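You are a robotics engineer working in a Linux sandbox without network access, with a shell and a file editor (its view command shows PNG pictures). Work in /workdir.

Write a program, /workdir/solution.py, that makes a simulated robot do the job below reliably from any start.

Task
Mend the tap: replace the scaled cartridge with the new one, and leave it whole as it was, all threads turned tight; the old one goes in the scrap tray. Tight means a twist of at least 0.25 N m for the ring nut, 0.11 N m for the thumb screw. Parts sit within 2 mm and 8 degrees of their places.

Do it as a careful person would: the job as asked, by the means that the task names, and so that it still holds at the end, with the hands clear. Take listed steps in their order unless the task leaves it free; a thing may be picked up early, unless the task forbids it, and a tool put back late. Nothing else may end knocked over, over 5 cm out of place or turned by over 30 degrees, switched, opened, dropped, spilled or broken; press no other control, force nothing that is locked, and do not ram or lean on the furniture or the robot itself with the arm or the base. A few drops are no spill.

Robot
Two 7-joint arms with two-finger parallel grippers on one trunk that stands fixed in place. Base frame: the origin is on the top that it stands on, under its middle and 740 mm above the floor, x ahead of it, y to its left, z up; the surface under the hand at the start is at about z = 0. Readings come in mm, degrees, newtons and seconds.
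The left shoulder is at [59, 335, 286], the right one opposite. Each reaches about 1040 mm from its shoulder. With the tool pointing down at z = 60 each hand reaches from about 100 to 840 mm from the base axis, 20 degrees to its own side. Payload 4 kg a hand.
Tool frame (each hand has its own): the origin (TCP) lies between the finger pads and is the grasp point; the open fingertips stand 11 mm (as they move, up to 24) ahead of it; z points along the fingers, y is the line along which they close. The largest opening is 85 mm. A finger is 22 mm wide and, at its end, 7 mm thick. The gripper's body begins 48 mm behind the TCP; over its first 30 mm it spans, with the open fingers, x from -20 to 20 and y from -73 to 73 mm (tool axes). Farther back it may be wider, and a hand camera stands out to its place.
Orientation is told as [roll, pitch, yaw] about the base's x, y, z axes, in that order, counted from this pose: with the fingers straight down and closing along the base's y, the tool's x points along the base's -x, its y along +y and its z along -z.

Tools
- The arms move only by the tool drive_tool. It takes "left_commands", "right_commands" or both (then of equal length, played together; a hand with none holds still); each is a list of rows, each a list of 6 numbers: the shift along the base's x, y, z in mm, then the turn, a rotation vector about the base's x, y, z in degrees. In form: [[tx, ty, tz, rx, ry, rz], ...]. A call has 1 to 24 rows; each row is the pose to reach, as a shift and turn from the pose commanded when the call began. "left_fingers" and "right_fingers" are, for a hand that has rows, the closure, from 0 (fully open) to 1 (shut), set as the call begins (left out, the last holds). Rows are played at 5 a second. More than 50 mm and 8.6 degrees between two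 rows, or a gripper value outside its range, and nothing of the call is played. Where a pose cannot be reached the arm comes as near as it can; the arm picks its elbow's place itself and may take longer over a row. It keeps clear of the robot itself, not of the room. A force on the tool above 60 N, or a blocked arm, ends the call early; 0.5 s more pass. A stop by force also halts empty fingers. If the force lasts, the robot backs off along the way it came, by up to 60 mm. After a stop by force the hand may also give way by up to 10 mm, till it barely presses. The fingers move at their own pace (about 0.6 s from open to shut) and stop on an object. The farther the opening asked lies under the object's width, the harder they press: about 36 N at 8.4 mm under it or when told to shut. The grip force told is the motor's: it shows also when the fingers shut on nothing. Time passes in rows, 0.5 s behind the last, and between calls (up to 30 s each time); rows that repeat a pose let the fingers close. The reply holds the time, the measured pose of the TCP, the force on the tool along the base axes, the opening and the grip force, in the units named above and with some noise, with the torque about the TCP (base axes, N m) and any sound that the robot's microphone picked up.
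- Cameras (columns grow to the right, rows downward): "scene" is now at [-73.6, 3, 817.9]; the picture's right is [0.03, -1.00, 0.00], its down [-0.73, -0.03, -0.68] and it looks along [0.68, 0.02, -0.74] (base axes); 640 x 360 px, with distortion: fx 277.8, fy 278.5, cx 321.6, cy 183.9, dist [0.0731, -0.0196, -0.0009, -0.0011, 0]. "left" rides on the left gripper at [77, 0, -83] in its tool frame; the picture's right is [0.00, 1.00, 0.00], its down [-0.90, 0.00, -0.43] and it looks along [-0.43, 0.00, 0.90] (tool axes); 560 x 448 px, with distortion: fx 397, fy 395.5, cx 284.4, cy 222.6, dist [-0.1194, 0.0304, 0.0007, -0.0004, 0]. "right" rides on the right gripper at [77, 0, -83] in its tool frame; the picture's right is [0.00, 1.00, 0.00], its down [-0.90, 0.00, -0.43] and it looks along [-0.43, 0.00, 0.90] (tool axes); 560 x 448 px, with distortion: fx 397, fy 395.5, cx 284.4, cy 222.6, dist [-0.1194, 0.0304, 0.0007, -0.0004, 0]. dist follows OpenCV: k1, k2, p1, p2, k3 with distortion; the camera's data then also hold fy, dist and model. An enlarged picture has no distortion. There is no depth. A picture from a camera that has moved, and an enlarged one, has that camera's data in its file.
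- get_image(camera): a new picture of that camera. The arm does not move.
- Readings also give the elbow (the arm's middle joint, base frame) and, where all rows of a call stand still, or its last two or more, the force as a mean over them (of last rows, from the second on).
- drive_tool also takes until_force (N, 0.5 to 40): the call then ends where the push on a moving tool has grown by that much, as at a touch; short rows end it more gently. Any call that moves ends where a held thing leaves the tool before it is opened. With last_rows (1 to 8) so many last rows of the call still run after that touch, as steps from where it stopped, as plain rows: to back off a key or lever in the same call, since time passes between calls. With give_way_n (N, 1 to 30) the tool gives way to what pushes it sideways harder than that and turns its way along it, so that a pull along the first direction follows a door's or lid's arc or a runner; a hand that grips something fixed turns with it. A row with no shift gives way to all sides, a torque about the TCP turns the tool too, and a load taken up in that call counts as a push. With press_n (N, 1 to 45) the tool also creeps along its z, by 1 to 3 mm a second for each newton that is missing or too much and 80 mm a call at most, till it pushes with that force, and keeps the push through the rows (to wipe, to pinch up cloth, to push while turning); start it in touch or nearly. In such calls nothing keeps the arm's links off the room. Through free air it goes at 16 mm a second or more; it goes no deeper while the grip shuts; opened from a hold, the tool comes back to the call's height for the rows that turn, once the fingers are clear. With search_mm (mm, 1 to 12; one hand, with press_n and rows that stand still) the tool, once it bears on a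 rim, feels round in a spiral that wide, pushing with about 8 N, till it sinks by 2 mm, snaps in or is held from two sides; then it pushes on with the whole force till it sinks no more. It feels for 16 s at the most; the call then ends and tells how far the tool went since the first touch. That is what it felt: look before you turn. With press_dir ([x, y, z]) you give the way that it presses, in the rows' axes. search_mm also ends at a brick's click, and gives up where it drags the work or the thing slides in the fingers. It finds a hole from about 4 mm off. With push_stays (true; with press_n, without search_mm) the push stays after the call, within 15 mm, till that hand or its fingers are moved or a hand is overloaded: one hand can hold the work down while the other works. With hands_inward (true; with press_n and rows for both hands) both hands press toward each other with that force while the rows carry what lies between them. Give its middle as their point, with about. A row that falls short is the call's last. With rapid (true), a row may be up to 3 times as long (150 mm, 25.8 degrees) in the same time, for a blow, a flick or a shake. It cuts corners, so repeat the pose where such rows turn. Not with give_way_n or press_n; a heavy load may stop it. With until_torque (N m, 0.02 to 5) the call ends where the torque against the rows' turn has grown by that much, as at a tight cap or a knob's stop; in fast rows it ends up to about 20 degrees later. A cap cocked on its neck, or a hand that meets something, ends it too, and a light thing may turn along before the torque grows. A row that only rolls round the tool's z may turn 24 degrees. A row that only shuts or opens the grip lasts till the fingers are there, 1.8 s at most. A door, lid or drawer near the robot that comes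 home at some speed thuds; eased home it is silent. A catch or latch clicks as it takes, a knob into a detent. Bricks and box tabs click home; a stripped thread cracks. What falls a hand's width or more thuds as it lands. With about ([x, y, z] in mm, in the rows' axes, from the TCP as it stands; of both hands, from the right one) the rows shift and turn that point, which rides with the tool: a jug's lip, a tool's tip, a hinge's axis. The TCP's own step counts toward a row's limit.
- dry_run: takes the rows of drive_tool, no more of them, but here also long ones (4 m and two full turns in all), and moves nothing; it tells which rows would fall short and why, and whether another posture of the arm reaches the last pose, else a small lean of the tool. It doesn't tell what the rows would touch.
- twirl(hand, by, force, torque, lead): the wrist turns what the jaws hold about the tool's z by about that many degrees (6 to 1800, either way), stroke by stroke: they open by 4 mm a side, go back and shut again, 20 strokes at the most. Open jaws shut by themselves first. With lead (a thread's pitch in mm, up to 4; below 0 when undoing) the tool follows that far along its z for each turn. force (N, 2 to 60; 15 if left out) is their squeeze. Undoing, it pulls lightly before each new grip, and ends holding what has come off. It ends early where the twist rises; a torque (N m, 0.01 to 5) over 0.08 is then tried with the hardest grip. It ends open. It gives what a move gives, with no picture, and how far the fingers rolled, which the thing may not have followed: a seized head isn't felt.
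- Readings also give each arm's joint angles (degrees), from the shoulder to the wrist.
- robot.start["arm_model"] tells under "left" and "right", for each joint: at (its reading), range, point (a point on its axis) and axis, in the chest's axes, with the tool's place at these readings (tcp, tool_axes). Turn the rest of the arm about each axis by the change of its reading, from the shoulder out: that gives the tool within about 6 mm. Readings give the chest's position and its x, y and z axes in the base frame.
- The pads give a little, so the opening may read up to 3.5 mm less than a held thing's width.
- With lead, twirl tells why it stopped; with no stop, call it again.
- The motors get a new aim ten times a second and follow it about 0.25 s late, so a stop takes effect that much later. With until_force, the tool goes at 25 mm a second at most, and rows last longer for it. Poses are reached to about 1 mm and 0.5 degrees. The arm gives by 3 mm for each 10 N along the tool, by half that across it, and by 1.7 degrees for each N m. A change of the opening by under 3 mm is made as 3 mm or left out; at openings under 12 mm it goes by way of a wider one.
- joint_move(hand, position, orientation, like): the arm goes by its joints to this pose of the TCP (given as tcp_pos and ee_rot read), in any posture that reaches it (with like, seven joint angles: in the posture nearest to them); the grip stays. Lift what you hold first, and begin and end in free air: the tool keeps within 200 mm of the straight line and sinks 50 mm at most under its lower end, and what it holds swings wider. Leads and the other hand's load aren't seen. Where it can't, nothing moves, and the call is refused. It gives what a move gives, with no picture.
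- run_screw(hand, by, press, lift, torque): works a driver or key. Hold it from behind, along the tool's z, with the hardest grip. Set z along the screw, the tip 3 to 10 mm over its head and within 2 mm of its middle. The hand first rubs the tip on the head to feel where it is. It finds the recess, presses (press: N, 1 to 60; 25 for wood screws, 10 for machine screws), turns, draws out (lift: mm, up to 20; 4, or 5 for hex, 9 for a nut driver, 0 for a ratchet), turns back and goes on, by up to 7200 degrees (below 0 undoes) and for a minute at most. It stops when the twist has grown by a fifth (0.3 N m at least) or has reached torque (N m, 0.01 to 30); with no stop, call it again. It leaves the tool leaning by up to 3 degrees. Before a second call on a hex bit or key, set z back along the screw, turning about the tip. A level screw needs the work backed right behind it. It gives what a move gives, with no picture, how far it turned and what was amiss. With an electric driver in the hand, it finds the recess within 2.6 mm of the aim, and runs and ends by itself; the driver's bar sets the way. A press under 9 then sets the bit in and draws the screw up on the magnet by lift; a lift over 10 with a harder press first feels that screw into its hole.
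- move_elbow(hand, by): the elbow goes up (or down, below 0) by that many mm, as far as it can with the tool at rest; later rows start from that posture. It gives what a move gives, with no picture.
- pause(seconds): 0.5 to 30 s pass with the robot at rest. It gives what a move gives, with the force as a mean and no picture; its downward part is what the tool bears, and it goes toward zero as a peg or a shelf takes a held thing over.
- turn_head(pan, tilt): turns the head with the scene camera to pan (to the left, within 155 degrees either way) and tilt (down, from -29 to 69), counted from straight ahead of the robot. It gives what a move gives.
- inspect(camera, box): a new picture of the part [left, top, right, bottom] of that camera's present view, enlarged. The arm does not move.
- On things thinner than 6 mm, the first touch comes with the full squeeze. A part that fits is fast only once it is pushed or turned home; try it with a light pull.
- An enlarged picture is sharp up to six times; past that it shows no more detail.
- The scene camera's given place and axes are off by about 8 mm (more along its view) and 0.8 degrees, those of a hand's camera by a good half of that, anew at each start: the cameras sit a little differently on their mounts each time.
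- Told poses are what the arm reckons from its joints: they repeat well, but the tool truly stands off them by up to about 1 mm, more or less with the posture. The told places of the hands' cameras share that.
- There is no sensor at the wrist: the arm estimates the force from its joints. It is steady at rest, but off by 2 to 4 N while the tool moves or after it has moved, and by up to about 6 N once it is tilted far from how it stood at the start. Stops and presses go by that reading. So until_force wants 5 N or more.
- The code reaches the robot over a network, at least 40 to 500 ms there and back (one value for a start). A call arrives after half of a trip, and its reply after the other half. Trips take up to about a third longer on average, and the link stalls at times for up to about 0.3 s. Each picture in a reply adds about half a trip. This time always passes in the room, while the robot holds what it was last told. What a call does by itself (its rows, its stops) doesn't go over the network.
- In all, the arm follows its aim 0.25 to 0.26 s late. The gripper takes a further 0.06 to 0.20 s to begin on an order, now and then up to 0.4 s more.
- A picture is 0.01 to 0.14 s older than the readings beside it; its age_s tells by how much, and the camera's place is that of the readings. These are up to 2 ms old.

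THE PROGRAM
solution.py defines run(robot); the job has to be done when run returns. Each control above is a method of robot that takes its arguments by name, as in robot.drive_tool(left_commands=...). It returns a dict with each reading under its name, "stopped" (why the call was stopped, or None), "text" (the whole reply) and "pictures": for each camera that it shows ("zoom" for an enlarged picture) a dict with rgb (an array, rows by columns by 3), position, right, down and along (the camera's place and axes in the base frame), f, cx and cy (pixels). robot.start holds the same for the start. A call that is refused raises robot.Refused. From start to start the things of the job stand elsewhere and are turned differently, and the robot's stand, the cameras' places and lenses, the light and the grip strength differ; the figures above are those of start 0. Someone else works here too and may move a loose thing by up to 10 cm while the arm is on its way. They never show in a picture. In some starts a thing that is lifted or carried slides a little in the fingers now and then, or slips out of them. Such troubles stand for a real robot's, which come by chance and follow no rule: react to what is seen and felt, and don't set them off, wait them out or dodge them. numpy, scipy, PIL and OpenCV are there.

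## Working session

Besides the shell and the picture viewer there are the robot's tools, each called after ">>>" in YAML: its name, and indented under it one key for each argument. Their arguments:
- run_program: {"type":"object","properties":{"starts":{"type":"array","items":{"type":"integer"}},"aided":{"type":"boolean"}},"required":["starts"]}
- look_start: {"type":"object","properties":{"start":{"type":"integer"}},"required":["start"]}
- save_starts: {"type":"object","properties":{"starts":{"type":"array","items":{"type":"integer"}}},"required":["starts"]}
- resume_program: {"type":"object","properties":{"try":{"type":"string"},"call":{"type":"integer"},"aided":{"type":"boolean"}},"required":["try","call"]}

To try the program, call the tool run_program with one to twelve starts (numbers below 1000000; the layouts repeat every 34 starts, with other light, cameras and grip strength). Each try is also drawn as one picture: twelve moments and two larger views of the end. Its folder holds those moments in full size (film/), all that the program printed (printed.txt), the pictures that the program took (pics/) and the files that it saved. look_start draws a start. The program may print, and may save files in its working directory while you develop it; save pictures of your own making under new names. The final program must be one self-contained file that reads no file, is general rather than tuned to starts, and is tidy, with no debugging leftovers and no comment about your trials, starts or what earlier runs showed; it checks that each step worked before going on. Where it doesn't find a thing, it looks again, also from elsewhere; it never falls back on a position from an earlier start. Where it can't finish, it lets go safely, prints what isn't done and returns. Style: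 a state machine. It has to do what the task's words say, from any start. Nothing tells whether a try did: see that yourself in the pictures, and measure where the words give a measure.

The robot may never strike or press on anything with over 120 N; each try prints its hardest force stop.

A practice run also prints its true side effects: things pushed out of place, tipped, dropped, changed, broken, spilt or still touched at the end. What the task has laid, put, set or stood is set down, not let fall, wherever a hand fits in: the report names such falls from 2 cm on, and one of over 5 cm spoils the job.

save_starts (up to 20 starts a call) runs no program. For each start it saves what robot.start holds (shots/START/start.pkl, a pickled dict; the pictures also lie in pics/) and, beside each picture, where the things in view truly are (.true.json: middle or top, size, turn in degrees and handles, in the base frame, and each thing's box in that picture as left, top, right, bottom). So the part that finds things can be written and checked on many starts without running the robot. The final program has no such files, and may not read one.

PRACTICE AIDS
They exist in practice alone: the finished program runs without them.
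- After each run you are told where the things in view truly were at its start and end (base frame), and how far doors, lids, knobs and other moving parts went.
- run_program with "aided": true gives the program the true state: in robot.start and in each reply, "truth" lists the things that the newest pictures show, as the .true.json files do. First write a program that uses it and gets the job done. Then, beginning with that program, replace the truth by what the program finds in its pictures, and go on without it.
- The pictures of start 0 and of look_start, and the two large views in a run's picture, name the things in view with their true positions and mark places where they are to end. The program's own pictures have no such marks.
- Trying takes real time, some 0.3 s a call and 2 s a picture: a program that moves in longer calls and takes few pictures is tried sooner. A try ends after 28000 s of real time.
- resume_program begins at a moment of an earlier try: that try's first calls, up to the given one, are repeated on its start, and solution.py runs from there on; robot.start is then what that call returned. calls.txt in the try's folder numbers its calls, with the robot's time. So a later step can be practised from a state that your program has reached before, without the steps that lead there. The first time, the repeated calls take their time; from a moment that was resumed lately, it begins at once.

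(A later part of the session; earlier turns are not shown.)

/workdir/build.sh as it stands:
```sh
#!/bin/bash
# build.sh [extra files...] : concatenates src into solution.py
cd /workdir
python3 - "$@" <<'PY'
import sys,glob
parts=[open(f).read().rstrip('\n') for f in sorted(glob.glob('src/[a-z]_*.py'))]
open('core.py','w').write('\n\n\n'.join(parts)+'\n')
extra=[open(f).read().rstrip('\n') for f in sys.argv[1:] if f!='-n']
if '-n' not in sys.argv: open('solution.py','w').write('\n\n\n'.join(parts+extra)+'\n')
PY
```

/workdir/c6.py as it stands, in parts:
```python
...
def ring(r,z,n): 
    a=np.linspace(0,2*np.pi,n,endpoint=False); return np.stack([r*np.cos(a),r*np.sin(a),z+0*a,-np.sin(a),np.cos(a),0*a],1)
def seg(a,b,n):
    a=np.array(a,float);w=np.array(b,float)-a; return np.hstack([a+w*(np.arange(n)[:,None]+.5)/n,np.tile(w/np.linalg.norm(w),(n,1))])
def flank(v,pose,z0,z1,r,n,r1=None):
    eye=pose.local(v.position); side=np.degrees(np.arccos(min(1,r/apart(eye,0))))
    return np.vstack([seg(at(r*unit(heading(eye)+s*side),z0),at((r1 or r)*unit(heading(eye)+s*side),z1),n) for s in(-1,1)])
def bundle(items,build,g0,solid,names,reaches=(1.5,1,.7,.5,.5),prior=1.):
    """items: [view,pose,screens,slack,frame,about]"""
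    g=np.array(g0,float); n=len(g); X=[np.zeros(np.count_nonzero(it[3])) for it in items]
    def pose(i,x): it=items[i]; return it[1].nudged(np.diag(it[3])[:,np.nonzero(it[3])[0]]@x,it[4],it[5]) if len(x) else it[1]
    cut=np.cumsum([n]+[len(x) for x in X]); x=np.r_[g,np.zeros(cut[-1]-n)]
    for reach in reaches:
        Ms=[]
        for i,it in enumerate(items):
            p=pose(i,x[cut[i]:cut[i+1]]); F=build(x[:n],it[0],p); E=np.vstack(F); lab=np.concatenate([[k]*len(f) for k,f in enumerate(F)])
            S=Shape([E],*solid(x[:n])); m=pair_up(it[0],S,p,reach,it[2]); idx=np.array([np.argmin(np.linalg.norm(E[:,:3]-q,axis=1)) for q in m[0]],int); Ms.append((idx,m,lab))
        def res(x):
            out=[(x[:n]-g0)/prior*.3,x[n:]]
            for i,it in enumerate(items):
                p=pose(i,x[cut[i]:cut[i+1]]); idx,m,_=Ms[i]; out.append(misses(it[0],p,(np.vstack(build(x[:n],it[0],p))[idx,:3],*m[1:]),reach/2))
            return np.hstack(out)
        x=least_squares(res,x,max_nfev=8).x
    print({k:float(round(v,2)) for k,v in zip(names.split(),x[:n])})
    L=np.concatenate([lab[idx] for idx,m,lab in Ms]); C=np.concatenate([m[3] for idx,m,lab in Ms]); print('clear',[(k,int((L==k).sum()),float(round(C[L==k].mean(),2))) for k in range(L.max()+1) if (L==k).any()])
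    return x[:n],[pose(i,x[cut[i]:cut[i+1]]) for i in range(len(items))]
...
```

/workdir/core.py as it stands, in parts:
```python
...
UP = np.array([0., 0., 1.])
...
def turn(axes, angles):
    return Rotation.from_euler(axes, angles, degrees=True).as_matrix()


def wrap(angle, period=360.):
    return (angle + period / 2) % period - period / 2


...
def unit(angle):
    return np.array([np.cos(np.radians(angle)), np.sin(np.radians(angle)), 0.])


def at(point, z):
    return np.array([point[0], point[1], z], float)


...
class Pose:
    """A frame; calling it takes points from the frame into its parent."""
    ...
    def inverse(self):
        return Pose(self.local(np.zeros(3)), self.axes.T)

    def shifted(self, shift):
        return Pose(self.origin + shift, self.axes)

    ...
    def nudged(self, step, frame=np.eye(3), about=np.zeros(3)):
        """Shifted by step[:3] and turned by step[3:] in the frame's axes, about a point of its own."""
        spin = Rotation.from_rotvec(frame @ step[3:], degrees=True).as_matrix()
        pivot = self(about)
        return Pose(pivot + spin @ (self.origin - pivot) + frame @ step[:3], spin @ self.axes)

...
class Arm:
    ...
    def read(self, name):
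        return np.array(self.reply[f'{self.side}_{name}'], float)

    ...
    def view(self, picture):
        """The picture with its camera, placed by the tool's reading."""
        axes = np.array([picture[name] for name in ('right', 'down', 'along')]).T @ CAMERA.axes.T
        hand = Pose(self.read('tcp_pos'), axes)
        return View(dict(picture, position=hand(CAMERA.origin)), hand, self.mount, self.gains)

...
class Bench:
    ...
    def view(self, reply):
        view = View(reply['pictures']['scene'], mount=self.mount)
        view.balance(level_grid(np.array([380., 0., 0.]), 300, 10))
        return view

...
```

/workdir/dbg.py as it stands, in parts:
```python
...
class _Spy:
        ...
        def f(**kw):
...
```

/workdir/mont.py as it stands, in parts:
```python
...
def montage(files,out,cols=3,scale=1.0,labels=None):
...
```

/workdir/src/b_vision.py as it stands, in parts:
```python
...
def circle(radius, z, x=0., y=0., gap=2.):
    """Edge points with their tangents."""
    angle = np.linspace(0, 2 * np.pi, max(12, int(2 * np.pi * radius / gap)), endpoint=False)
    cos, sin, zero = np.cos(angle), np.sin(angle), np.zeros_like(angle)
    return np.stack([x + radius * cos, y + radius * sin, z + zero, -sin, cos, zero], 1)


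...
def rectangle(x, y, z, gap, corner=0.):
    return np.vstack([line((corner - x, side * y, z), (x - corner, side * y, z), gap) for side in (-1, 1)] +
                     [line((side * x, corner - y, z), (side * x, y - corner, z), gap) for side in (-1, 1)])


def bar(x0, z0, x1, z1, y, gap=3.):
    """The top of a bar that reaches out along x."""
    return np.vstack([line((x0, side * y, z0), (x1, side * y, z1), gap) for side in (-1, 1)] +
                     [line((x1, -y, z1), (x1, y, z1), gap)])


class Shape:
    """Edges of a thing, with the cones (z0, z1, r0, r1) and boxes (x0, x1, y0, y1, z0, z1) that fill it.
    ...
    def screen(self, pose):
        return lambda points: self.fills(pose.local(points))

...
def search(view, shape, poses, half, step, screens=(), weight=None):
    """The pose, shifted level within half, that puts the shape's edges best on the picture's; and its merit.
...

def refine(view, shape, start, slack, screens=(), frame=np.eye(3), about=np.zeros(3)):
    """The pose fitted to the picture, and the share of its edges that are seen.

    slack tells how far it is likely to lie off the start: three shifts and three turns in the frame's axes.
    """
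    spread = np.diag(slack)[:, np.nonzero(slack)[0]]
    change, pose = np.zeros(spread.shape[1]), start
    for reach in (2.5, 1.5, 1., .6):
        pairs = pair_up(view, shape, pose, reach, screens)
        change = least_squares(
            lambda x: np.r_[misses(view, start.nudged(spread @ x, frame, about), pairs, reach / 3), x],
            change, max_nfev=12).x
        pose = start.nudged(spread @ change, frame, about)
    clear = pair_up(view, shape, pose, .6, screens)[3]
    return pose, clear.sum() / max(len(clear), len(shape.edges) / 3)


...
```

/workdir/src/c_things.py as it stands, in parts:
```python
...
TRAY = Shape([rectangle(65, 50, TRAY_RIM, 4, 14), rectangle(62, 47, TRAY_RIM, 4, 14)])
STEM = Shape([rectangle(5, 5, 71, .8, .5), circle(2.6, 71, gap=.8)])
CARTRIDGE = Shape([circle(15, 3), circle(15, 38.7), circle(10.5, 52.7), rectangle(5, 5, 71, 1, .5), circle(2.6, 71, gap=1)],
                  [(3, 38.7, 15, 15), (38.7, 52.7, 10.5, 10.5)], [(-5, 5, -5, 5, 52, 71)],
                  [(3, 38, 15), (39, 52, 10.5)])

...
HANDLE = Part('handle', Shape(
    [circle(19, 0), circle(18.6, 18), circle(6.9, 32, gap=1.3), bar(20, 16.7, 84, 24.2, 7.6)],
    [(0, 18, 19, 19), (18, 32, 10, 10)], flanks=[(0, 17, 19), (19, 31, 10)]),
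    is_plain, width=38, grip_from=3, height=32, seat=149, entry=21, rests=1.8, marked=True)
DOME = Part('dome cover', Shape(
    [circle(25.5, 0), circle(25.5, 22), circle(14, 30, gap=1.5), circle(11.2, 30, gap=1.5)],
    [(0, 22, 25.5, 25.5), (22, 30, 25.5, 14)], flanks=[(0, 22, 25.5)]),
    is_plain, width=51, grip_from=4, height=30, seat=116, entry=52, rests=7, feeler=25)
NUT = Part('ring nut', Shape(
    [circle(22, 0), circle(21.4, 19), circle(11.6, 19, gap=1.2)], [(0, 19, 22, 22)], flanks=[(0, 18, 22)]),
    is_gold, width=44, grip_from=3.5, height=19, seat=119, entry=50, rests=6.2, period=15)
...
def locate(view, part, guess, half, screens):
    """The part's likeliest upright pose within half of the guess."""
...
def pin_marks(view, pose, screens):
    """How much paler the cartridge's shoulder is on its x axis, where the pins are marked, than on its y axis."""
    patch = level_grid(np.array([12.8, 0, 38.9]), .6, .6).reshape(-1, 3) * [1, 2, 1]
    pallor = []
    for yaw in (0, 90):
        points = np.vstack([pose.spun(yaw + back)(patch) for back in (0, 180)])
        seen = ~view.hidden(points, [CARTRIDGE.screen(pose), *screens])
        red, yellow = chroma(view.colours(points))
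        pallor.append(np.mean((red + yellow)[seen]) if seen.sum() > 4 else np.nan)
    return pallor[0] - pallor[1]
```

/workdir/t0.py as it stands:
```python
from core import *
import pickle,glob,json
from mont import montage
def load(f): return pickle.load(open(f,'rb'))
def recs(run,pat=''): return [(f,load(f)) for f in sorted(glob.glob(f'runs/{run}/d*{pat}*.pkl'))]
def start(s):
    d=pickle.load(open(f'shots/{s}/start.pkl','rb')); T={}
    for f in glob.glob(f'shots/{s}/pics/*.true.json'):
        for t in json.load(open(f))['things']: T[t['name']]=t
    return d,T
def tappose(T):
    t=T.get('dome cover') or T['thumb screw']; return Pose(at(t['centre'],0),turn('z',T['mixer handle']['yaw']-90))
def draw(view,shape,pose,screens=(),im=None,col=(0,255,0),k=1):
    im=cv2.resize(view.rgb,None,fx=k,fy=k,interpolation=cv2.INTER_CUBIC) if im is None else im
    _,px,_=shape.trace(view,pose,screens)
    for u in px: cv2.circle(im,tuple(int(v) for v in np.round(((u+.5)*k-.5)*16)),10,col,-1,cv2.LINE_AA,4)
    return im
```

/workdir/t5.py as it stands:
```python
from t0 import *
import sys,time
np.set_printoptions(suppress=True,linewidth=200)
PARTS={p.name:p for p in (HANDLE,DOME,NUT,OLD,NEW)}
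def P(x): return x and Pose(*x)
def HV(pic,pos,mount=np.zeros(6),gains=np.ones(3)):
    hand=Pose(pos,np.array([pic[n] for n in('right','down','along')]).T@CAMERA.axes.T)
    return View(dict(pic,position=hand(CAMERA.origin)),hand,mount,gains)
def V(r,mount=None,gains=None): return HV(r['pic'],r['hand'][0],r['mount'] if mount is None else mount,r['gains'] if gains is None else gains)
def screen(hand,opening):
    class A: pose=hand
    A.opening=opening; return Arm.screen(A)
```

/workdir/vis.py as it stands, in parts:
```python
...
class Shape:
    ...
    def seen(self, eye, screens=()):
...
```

View /workdir/my/m.png

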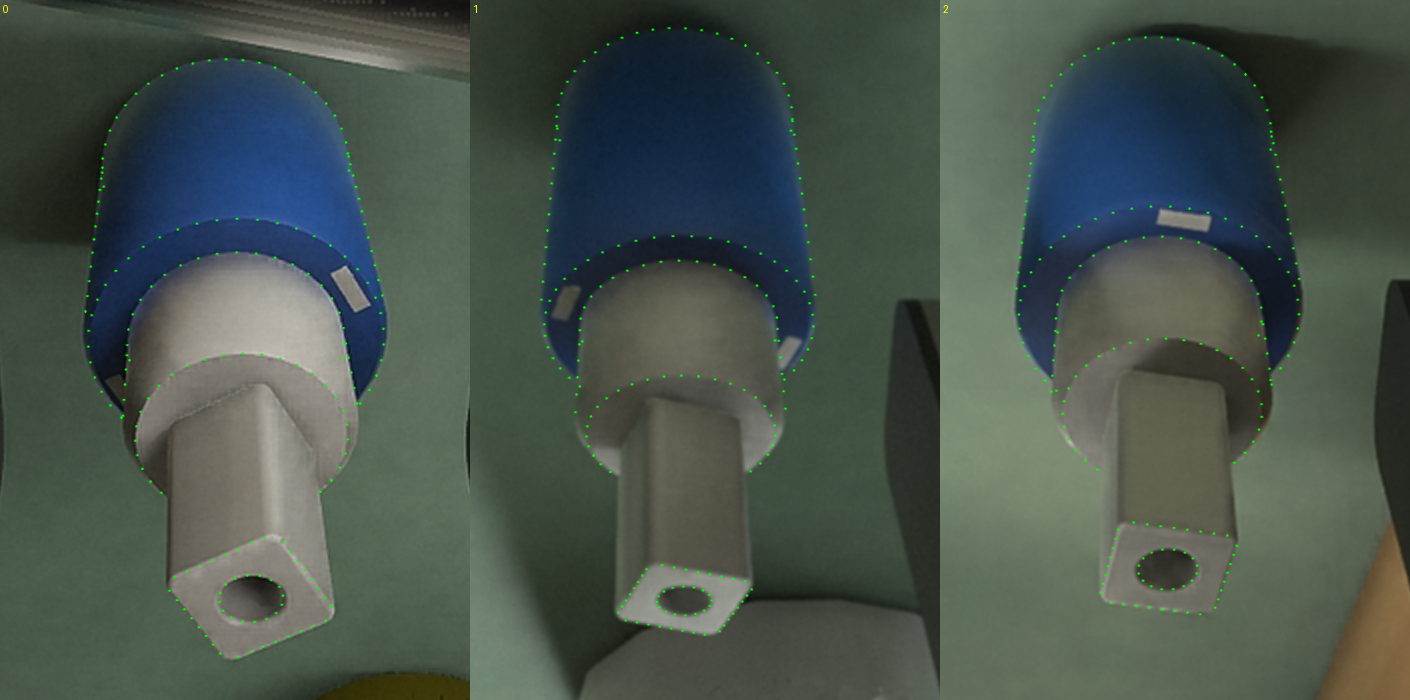

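```bash
cd /workdir && cat > c7.py <<'E'
from c6 import *
M=load('my/mounts.pkl'); ims=[]
for run,ks in (('023_start0',(13,14,42,40)),('023_start2',(13,14))):
    R={int(f[-7:-4]):r for f,r in recs(run)}; m=M[run][0]
    for k in ks:
        r=R[k]; v=V(r,m); sc=[screen(v.hand,r['width'])]; t=r['truth']['mixer handle']
        e=v.hand@P(r['held']) if r['part'] else Pose(at(np.array(t['centre'])-33.5*unit(t['yaw']-90),0),turn('z',t['yaw']-90))
        ims.append(draw(v,HANDLE.shape,e,sc))
montage(ims,'my/m.png',3,1)
E
python3 c7.py
```

```text
(no output)
```

View /workdir/my/m.png

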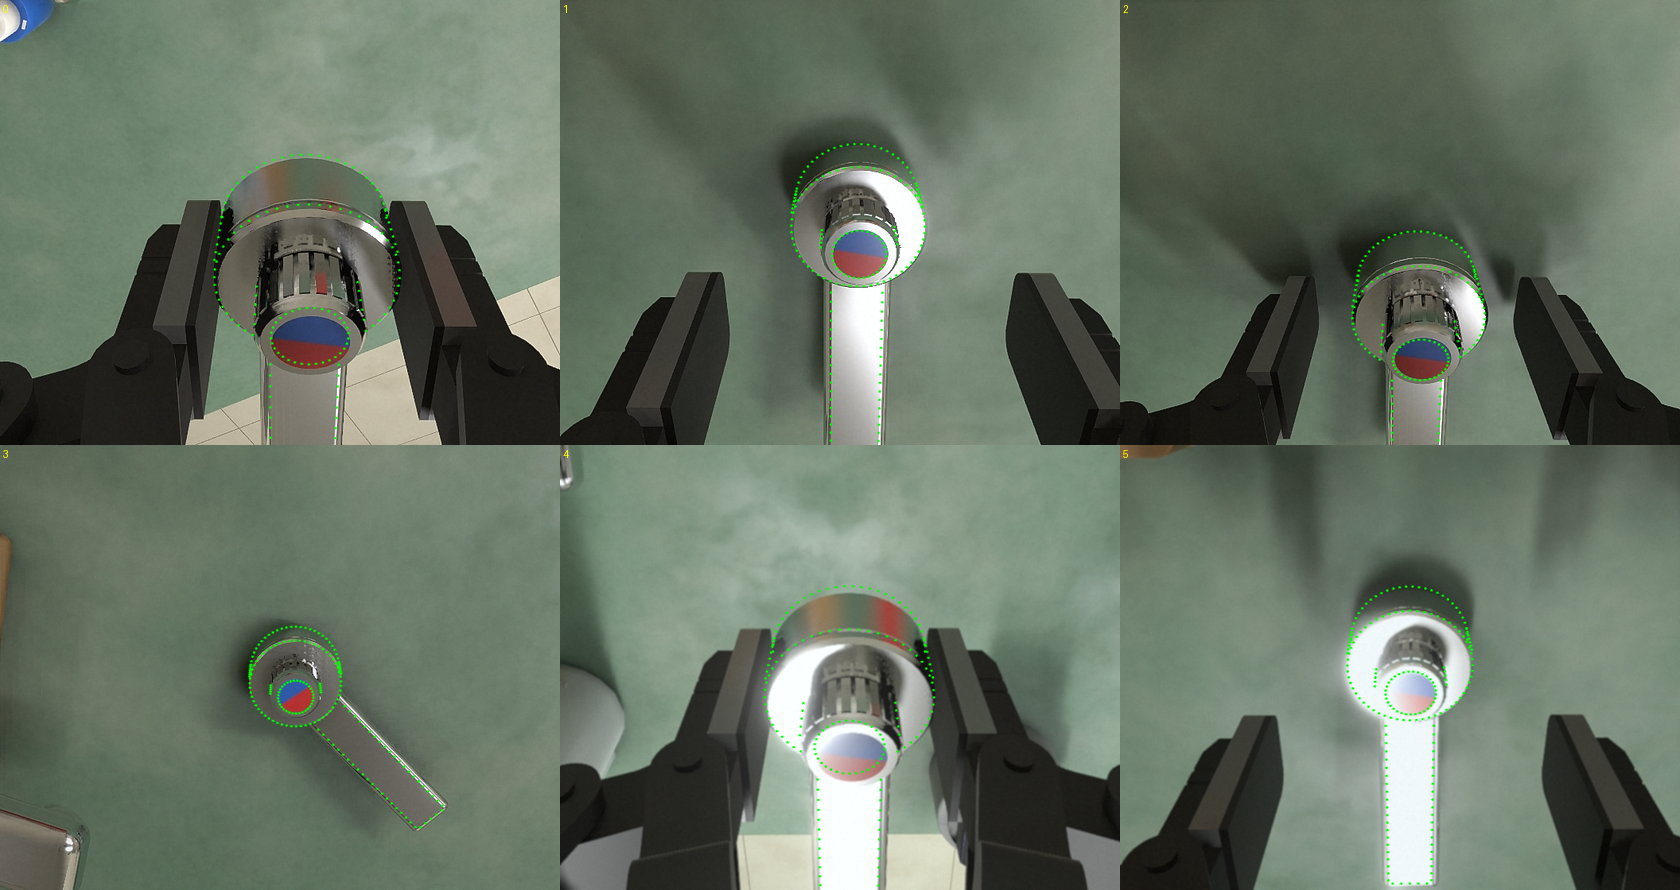

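```bash
cd /workdir && cat > c7.py <<'E'
from c6 import *
M=load('my/mounts.pkl'); items=[]; I=np.eye(3); Z=np.zeros(3)
for run,ks in (('023_start0',(14,42,41,40,43)),('023_start2',(14,)),('023_start26',(14,))):
    R={int(f[-7:-4]):r for f,r in recs(run)}; m=M[run][0]
    for k in ks:
        r=R[k]; v=V(r,m); sc=[screen(v.hand,r['width'])]; t=r['truth']['mixer handle']
        e=v.hand@P(r['held']) if r['part'] else Pose(at(np.array(t['centre'])-33.5*unit(t['yaw']-90),0),turn('z',t['yaw']-90))
        items.append([v,e,sc,np.array([1,1,0,0,0,1.]) if not r['part'] else np.array([.5,.5,.3,0,0,1]),I,Z])
    for k in (2,4,6,8,10,12):
        r=R[k]; v=V(r,m); items.append([v,P(M[run][1]).shifted(149*UP),[screen(v.hand,85)],np.array([.2,.2,0,0,0,1.]),I,Z])
def build(g,v,p):
    r0,z0,r1,z1,r2,z2,zc,rk,w,za,zb,L,ze,R=g
    return [ring(r0,z0,60),ring(r1,z1,60),ring(r2,z2,60),ring(6.9,zc,30),ring(rk,zc,30),np.vstack([seg((22,s*w,za),(82,s*w,zb),20) for s in(-1,1)]),seg((L,-7,ze),(L,7,ze),6),flank(v,p,1,15,R,6)]
solid=lambda g:([(0,17,19,19),(17,31,10,10)],[(10,84,-8,8,8,15)])
g,ps=bundle(items,build,[19,0,19,16.5,17.7,18,32,9,9,14,21,85,23,19],solid,'r0 z0 r1 z1 r2 z2 zc rk w za zb L ze R',reaches=(1,.8,.6,.5,.5))
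for it,p in list(zip(items,ps))[:12]: print((p.origin-it[1].origin).round(2),round(wrap(p.yaw-it[1].yaw),1))
montage([draw(it[0],Shape(build(g,it[0],p),*solid(g)),p,it[2],k=2)[200:890,330:850] for it,p in [list(zip(items,ps))[k] for k in (1,4,18)]],'my/m.png',3,1)
E
python3 c7.py
```

```text
{'r0': 19.03, 'z0': 1.34, 'r1': 18.92, 'z1': 17.6, 'r2': 18.05, 'z2': 19.05, 'zc': 31.91, 'rk': 9.02, 'w': 9.05, 'za': 15.01, 'zb': 22.45, 'L': 84.78, 'ze': 24.28, 'R': 18.94}
clear [(0, 731, 0.42), (1, 1474, 0.69), (2, 1476, 0.7), (3, 750, 0.72), (4, 750, 0.59), (5, 489, 0.8), (6, 18, 0.87), (7, 277, 0.53)]
[ 0.29 -0.16  0.  ] -1.0
[0.62 0.09 0.  ] -0.9
[ 0.83 -0.36  0.  ] -0.9
[0.35 0.05 0.  ] -0.3
[-0.24  1.05 -0.59] 0.0
[-0.22  0.27  0.  ] 0.5
[-0.1   0.06  0.  ] 0.1
[0.02 0.08 0.  ] -0.2
[-0.2   0.14  0.  ] -0.3
[-0.11  0.    0.  ] -0.4
[-0.28  0.02  0.  ] 0.1
[-0.4   0.16  0.  ] 0.3
```

View /workdir/my/m.png

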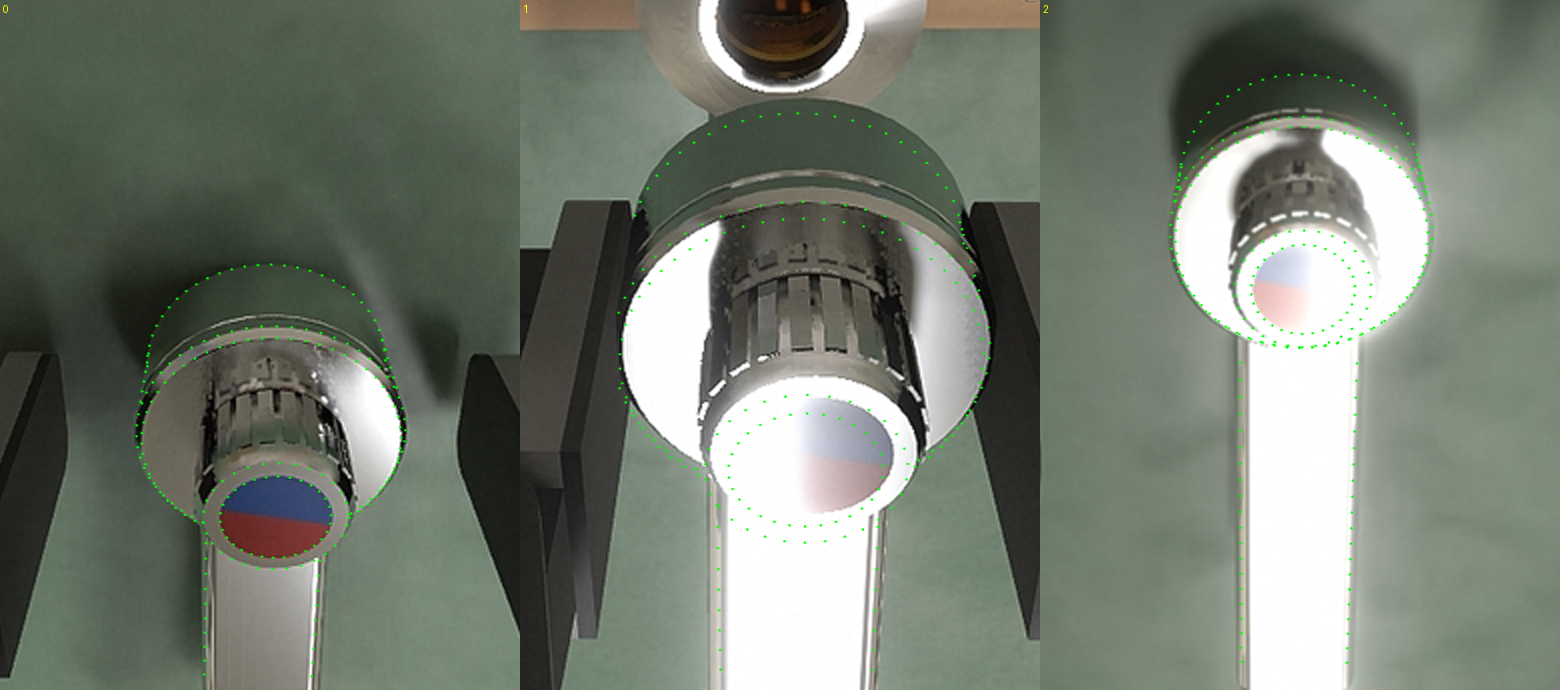

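```bash
cd /workdir && cat > c8.py <<'E'
from c6 import *
M=load('my/mounts.pkl'); I=np.eye(3); Z=np.zeros(3); ims=[]
def gather(name,sel):
    items=[]
    for run,ks in sel:
        R={int(f[-7:-4]):r for f,r in recs(run)}; m=M[run][0]
        for k in ks:
            r=R[k]; v=V(r,m); sc=[screen(v.hand,r['width'])]; t=r['truth'][name]; S=PARTS[name].shape
            if r['part']:
                e=Pose(np.array(t['centre'])-PARTS[name].middle); e=v.hand@P(r['held']); e=Pose(e.origin); e=search(v,S,[e.shifted(z*UP) for z in (-1,0,1)],3,.5,sc)[0]
                items.append([v,e,sc,np.array([1,1,.5,0,0,0]),I,Z])
            else: items.append([v,search(v,S,[Pose(at(t['centre'],0))],2,.5,sc)[0],sc,np.array([1,1,0,0,0,0.]),I,Z])
    return items
items=gather('dome cover',(('023_start0',(16,34,35,36,15,37)),('023_start2',(16,15)),('023_start26',(16,15))))
build=lambda g,v,p:[ring(g[0],g[1],70),ring(g[2],g[3],70),ring(g[4],g[5],50),ring(g[6],g[7],50),flank(v,p,1,21,g[8],8)]
solid=lambda g:([(0,22,25.5,25.5),(22,30,25.5,14)],[])
g,ps=bundle(items,build,[25.5,0,25.5,22,14,30,11.2,30,25.5],solid,'r0 z0 r1 z1 r2 z2 r3 z3 R')
ims+=[draw(it[0],Shape(build(g,it[0],p),*solid(g)),p,it[2],k=1.5)[60:660,150:700] for it,p in [list(zip(items,ps))[k] for k in (3,4,5)]]
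items=gather('ring nut',(('023_start0',(18,29,30,31,32)),('023_start2',(18,29,30,31,32)),('023_start26',(18,))))
build=lambda g,v,p:[ring(g[0],g[1],70),ring(g[2],g[3],70),ring(g[4],g[5],50),flank(v,p,1,17,g[6],8)]
solid=lambda g:([(0,19,22,22)],[])
g,ps=bundle(items,build,[22,0,21.4,19,11.6,19,22],solid,'r0 z0 r1 z1 r2 z2 R')
ims+=[draw(it[0],Shape(build(g,it[0],p),*solid(g)),p,it[2],k=1.5)[60:660,150:700] for it,p in [list(zip(items,ps))[k] for k in (3,4,9)]]
montage(ims,'my/m.png',3,.85)
E
python3 c8.py
```

```text
{'r0': 25.42, 'z0': 0.74, 'r1': 25.43, 'z1': 23.15, 'r2': 14.02, 'z2': 30.28, 'r3': 11.19, 'z3': 30.31, 'R': 25.34}
clear [(0, 299, 0.51), (1, 673, 0.73), (2, 500, 0.8), (3, 500, 0.88), (4, 160, 0.72)]
{'r0': 22.01, 'z0': -0.33, 'r1': 21.74, 'z1': 18.61, 'r2': 11.96, 'z2': 18.63, 'R': 22.1}
clear [(0, 378, 0.69), (1, 770, 0.88), (2, 550, 0.82), (3, 176, 0.75)]
```

View /workdir/my/m.png

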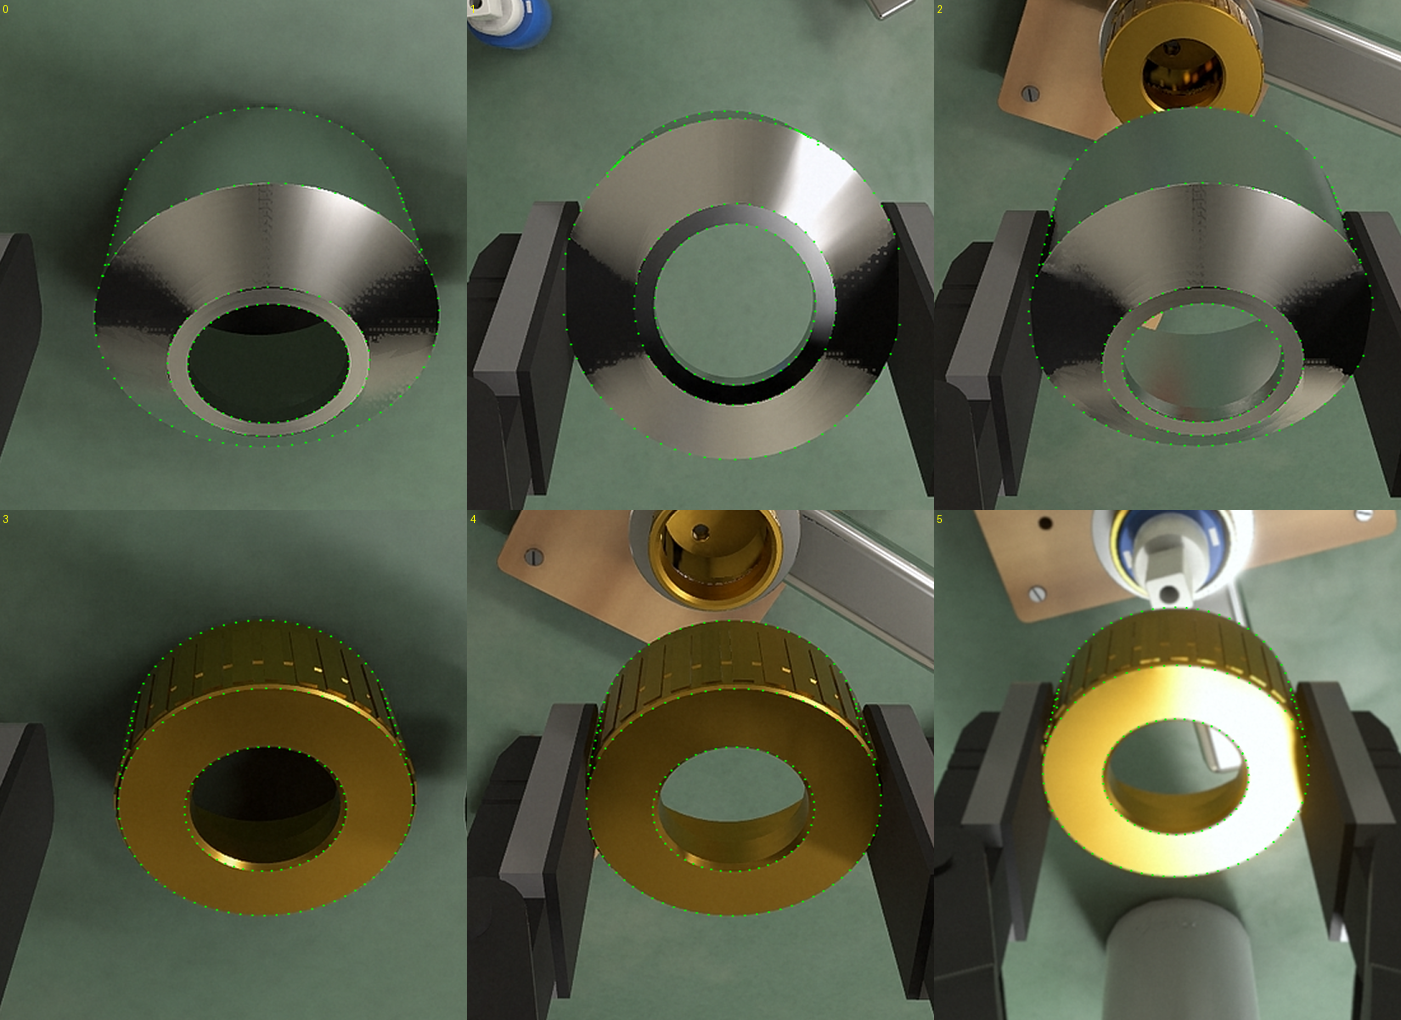

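```bash
cd /workdir && cat > ed.py <<'E'
def sub(f,a,b):
    f='src/'+f; s=open(f).read(); assert s.count(a)==1,(f,a,s.count(a)); open(f,'w').write(s.replace(a,b))
E
python3 - <<'E'
from ed import sub
sub('c_things.py','''STEM = Shape([rectangle(5, 5, 71, .8, .5), circle(2.6, 71, gap=.8)])
CARTRIDGE = Shape([circle(15, 3), circle(15, 38.7), circle(10.5, 52.7), rectangle(5, 5, 71, 1, .5), circle(2.6, 71, gap=1)],
                  [(3, 38.7, 15, 15), (38.7, 52.7, 10.5, 10.5)], [(-5, 5, -5, 5, 52, 71)],
                  [(3, 38, 15), (39, 52, 10.5)])''','''STEM = Shape([rectangle(4.9, 4.9, 70.9, 1, .5), circle(2.45, 70.9, gap=.9)])
CARTRIDGE = Shape([circle(15.05, 4.85), circle(14.45, 39.6), circle(10.6, 39.4), circle(9.4, 53.2), STEM.edges],
                  [(5, 39.5, 15, 15), (39.5, 53.2, 10.5, 10.5)], [(-5, 5, -5, 5, 52, 71)],
                  [(6, 38, 15), (41, 52, 10.55)])''')
sub('c_things.py','''    [circle(19, 0), circle(18.6, 18), circle(6.9, 32, gap=1.3), bar(20, 16.7, 84, 24.2, 7.6)],
    [(0, 18, 19, 19), (18, 32, 10, 10)], flanks=[(0, 17, 19), (19, 31, 10)]),''','''    [circle(19, 1.1), circle(18.95, 17.6), circle(18.05, 19), circle(6.9, 31.9, gap=1.5), circle(9, 31.9),
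     bar(22, 15, 84.8, 23, 9)],
    [(1, 18.5, 19, 19), (18, 31, 10, 10)], flanks=[(2, 16, 19)]),''')
sub('c_things.py','''    [circle(25.5, 0), circle(25.5, 22), circle(14, 30, gap=1.5), circle(11.2, 30, gap=1.5)],
    [(0, 22, 25.5, 25.5), (22, 30, 25.5, 14)], flanks=[(0, 22, 25.5)]),''','''    [circle(25.45, .5), circle(25.45, 23), circle(14, 30.2, gap=1.5), circle(11.2, 30.2, gap=1.5)],
    [(0, 23, 25.5, 25.5), (23, 30, 25.5, 14)], flanks=[(1, 22, 25.4)]),''')
sub('c_things.py','[circle(22, 0), circle(21.4, 19), circle(11.6, 19, gap=1.2)], [(0, 19, 22, 22)], flanks=[(0, 18, 22)]','[circle(22, -.2), circle(21.7, 18.7), circle(11.9, 18.7, gap=1.2)], [(0, 18.7, 22, 22)], flanks=[(1, 17, 22)]')
sub('c_things.py','[12.8, 0, 38.9]','[12.8, 0, 39.6]')
s=open('src/c_things.py').read()
s=s.rstrip('\n')+'''


def fit_held(view, part, expected, screens):
    """The pose of a part between the fingers, where it can slide and pivot; and the share of its edges seen."""
    frame, pivot = view.hand.axes, (part.grip_from + 6) * UP
    slack = [1.5, .3, 1.5, .3, 3, 2 * part.marked]

    def around(pose, shifts, tilts):
        return [pose.nudged(np.array([0, 0, z, 0, tilt, 0]), frame, pivot) for z in shifts for tilt in tilts]

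    pose, share = refine(view, part.shape, expected, slack, screens, frame, pivot, (.8, .6))
    slid, _ = search(view, part.shape, around(expected, range(-9, 16, 3), range(-20, 21, 5)), 10, 1.25, screens)
    slid, _ = search(view, part.shape, around(slid, range(-3, 4), range(-6, 7, 2)), 2.4, .4, screens)
    slid, slid_share = refine(view, part.shape, slid, slack, screens, frame, pivot, (1., .8, .6))
    return (slid, slid_share) if slid_share > share + .04 else (pose, share)
'''
open('src/c_things.py','w').write(s)
sub('b_vision.py','frame=np.eye(3), about=np.zeros(3)):\n    """The pose fitted','frame=np.eye(3), about=np.zeros(3), reaches=(2., 1., .6)):\n    """The pose fitted')
sub('b_vision.py','for reach in (2.5, 1.5, 1., .6):','for reach in reaches:')
E
./build.sh -n
cat > c9.py <<'E'
from t5 import *
M=load('my/mounts.pkl'); rng=np.random.default_rng(0)
def rel(v,p,e,part): 
    pv=(part.grip_from+6)*UP; return np.r_[v.hand.axes.T@(p(pv)-e(pv)),Rotation.from_matrix(v.hand.axes.T@p.axes@e.axes.T@v.hand.axes).as_rotvec(degrees=True)].round(1)
for run in ('023_start0','023_start2','023_start26'):
    R={int(f[-7:-4]):r for f,r in recs(run)}; m=M[run][0]
    for k,r in R.items():
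        if not r['part'] or r['kind']!='inspect': continue
        part=PARTS[r['part']]; v=V(r,m); sc=[screen(v.hand,r['width'])]; e=v.hand@P(r['held'])
        if r['state'].startswith('put'):
            q=R[k-1]; w=V(q,m); s2=[screen(w.hand,q['width'])]; g=Pose(at((w.hand@P(r['held'])).origin,0),turn('z',(w.hand@P(r['held'])).yaw))
            g,_=locate(w,part,g,4,s2); g,sh=refine(w,part.shape,g,[2,2,0,0,0,3*part.marked],s2); h=w.hand.inverse()@g; h=h.shifted([0,-h(part.grip_from*UP)[1],0]); e=v.hand@h
        t=time.time(); p,sh=fit_held(v,part,e,sc); t=time.time()-t; T=r['truth'].get({'handle':'mixer handle'}.get(part.name,part.name))
        print(run[4:],k,r['state'][:22],rel(v,p,e,part),round(sh,2),'tilt',round(p.tilt,1),T['tilt'],f'{t:.1f}s')
        if len(sys.argv)>1:
          for _ in range(3):
            d=rng.uniform(-1,1,6)*[6,0,6,0,12,0]; p2,s2=fit_held(v,part,p.nudged(d,v.hand.axes,(part.grip_from+6)*UP),sc); x=rel(v,p2,p,part)
            if np.abs(x).max()>.7: print('        ',d.round(0),x,round(s2,2))
E
python3 c9.py 1
```

```text
start0 13 park the handle [ 0.3  0.1 -0.5  0.1  3.6  0.5] 0.82 tilt 3.3 4 1.3s
start0 15 park the dome cover [ 0.4  0.1 -0.   0.3  0.4  0. ] 0.81 tilt 0.0 0 1.2s
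start0 17 park the ring nut [-0.2  0.1 -4.6  0.  -0.4  0. ] 0.86 tilt 0.0 0 1.0s
start0 21 scrap the scaled cartr [ 0.9  0.1 -0.5  0.2 -0.1  1. ] 0.88 tilt 0.6 1 0.9s
start0 27 put on the new cartrid [ 0.1  0.1 -0.1  0.1 -0.  -0.1] 0.8 tilt 0.2 0 1.0s
start0 32 put on the ring nut [ 0.   0.1 -0.1  0.   0.2 -0. ] 0.86 tilt 0.0 0 1.1s
start0 37 put on the dome cover [ 0.   0.1  0.1  0.3  0.  -0. ] 0.76 tilt 0.0 0 1.4s
start0 43 put on the handle [-0.3  0.1  0.6  0.3 -0.4  0.5] 0.81 tilt 0.7 0 1.3s
         [ 4.  0. -3. -0.  8.  0.] [ 0.5 -0.  -0.2 -0.   1.3  0.1] 0.78
start2 13 park the handle [-0.9  0.1 -0.3  0.8  3.4 -0.9] 0.73 tilt 3.3 4 1.2s
start2 15 park the dome cover [-0.8  0.1  0.1 -0.1 -0.3 -0. ] 0.81 tilt 0.2 0 1.3s
start2 17 park the ring nut [-1.   0.1 -4.3  0.1 -0.1  0. ] 0.88 tilt 0.0 0 1.1s
         [ 4. -0. -4.  0.  5. -0.] [ 0.9 -0.  -0.9 -0.2  0.8 -0. ] 0.88
         [-1.  0.  1.  0. -7.  0.] [-0.1 -0.   0.1  0.1 -2.2 -0. ] 0.87
start2 21 scrap the scaled cartr [-1.   0.1  0.3  0.2  0.  -1. ] 0.76 tilt 0.2 0 1.0s
start2 27 put on the new cartrid [-0.1  0.1  0.1 -0.3 -0.   0.2] 0.88 tilt 0.0 0 1.0s
start2 32 put on the ring nut [ 0.1  0.1 -0.   0.1 -0.6  0. ] 0.89 tilt 0.0 0 1.0s
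start26 13 park the handle [-0.7  0.1 -0.3  0.3  3.2  0.6] 0.84 tilt 3.5 4 1.3s
start26 15 park the dome cover [ 0.1 -0.  -0.7  0.2 -0.1  0. ] 0.85 tilt 0.3 0 1.3s
start26 17 park the ring nut [-0.6  0.1 -4.6  0.1 -0.1 -0. ] 0.89 tilt 0.3 0 1.0s
start26 21 scrap the scaled cartr [-0.1  0.  -0.3 -0.1  0.3 -0.4] 0.78 tilt 0.5 0 1.0s
start26 27 put on the new cartrid [ 0.4 -0.  -0.5 -0.8 -0.1  2.3] 0.78 tilt 1.2 1 1.1s
```

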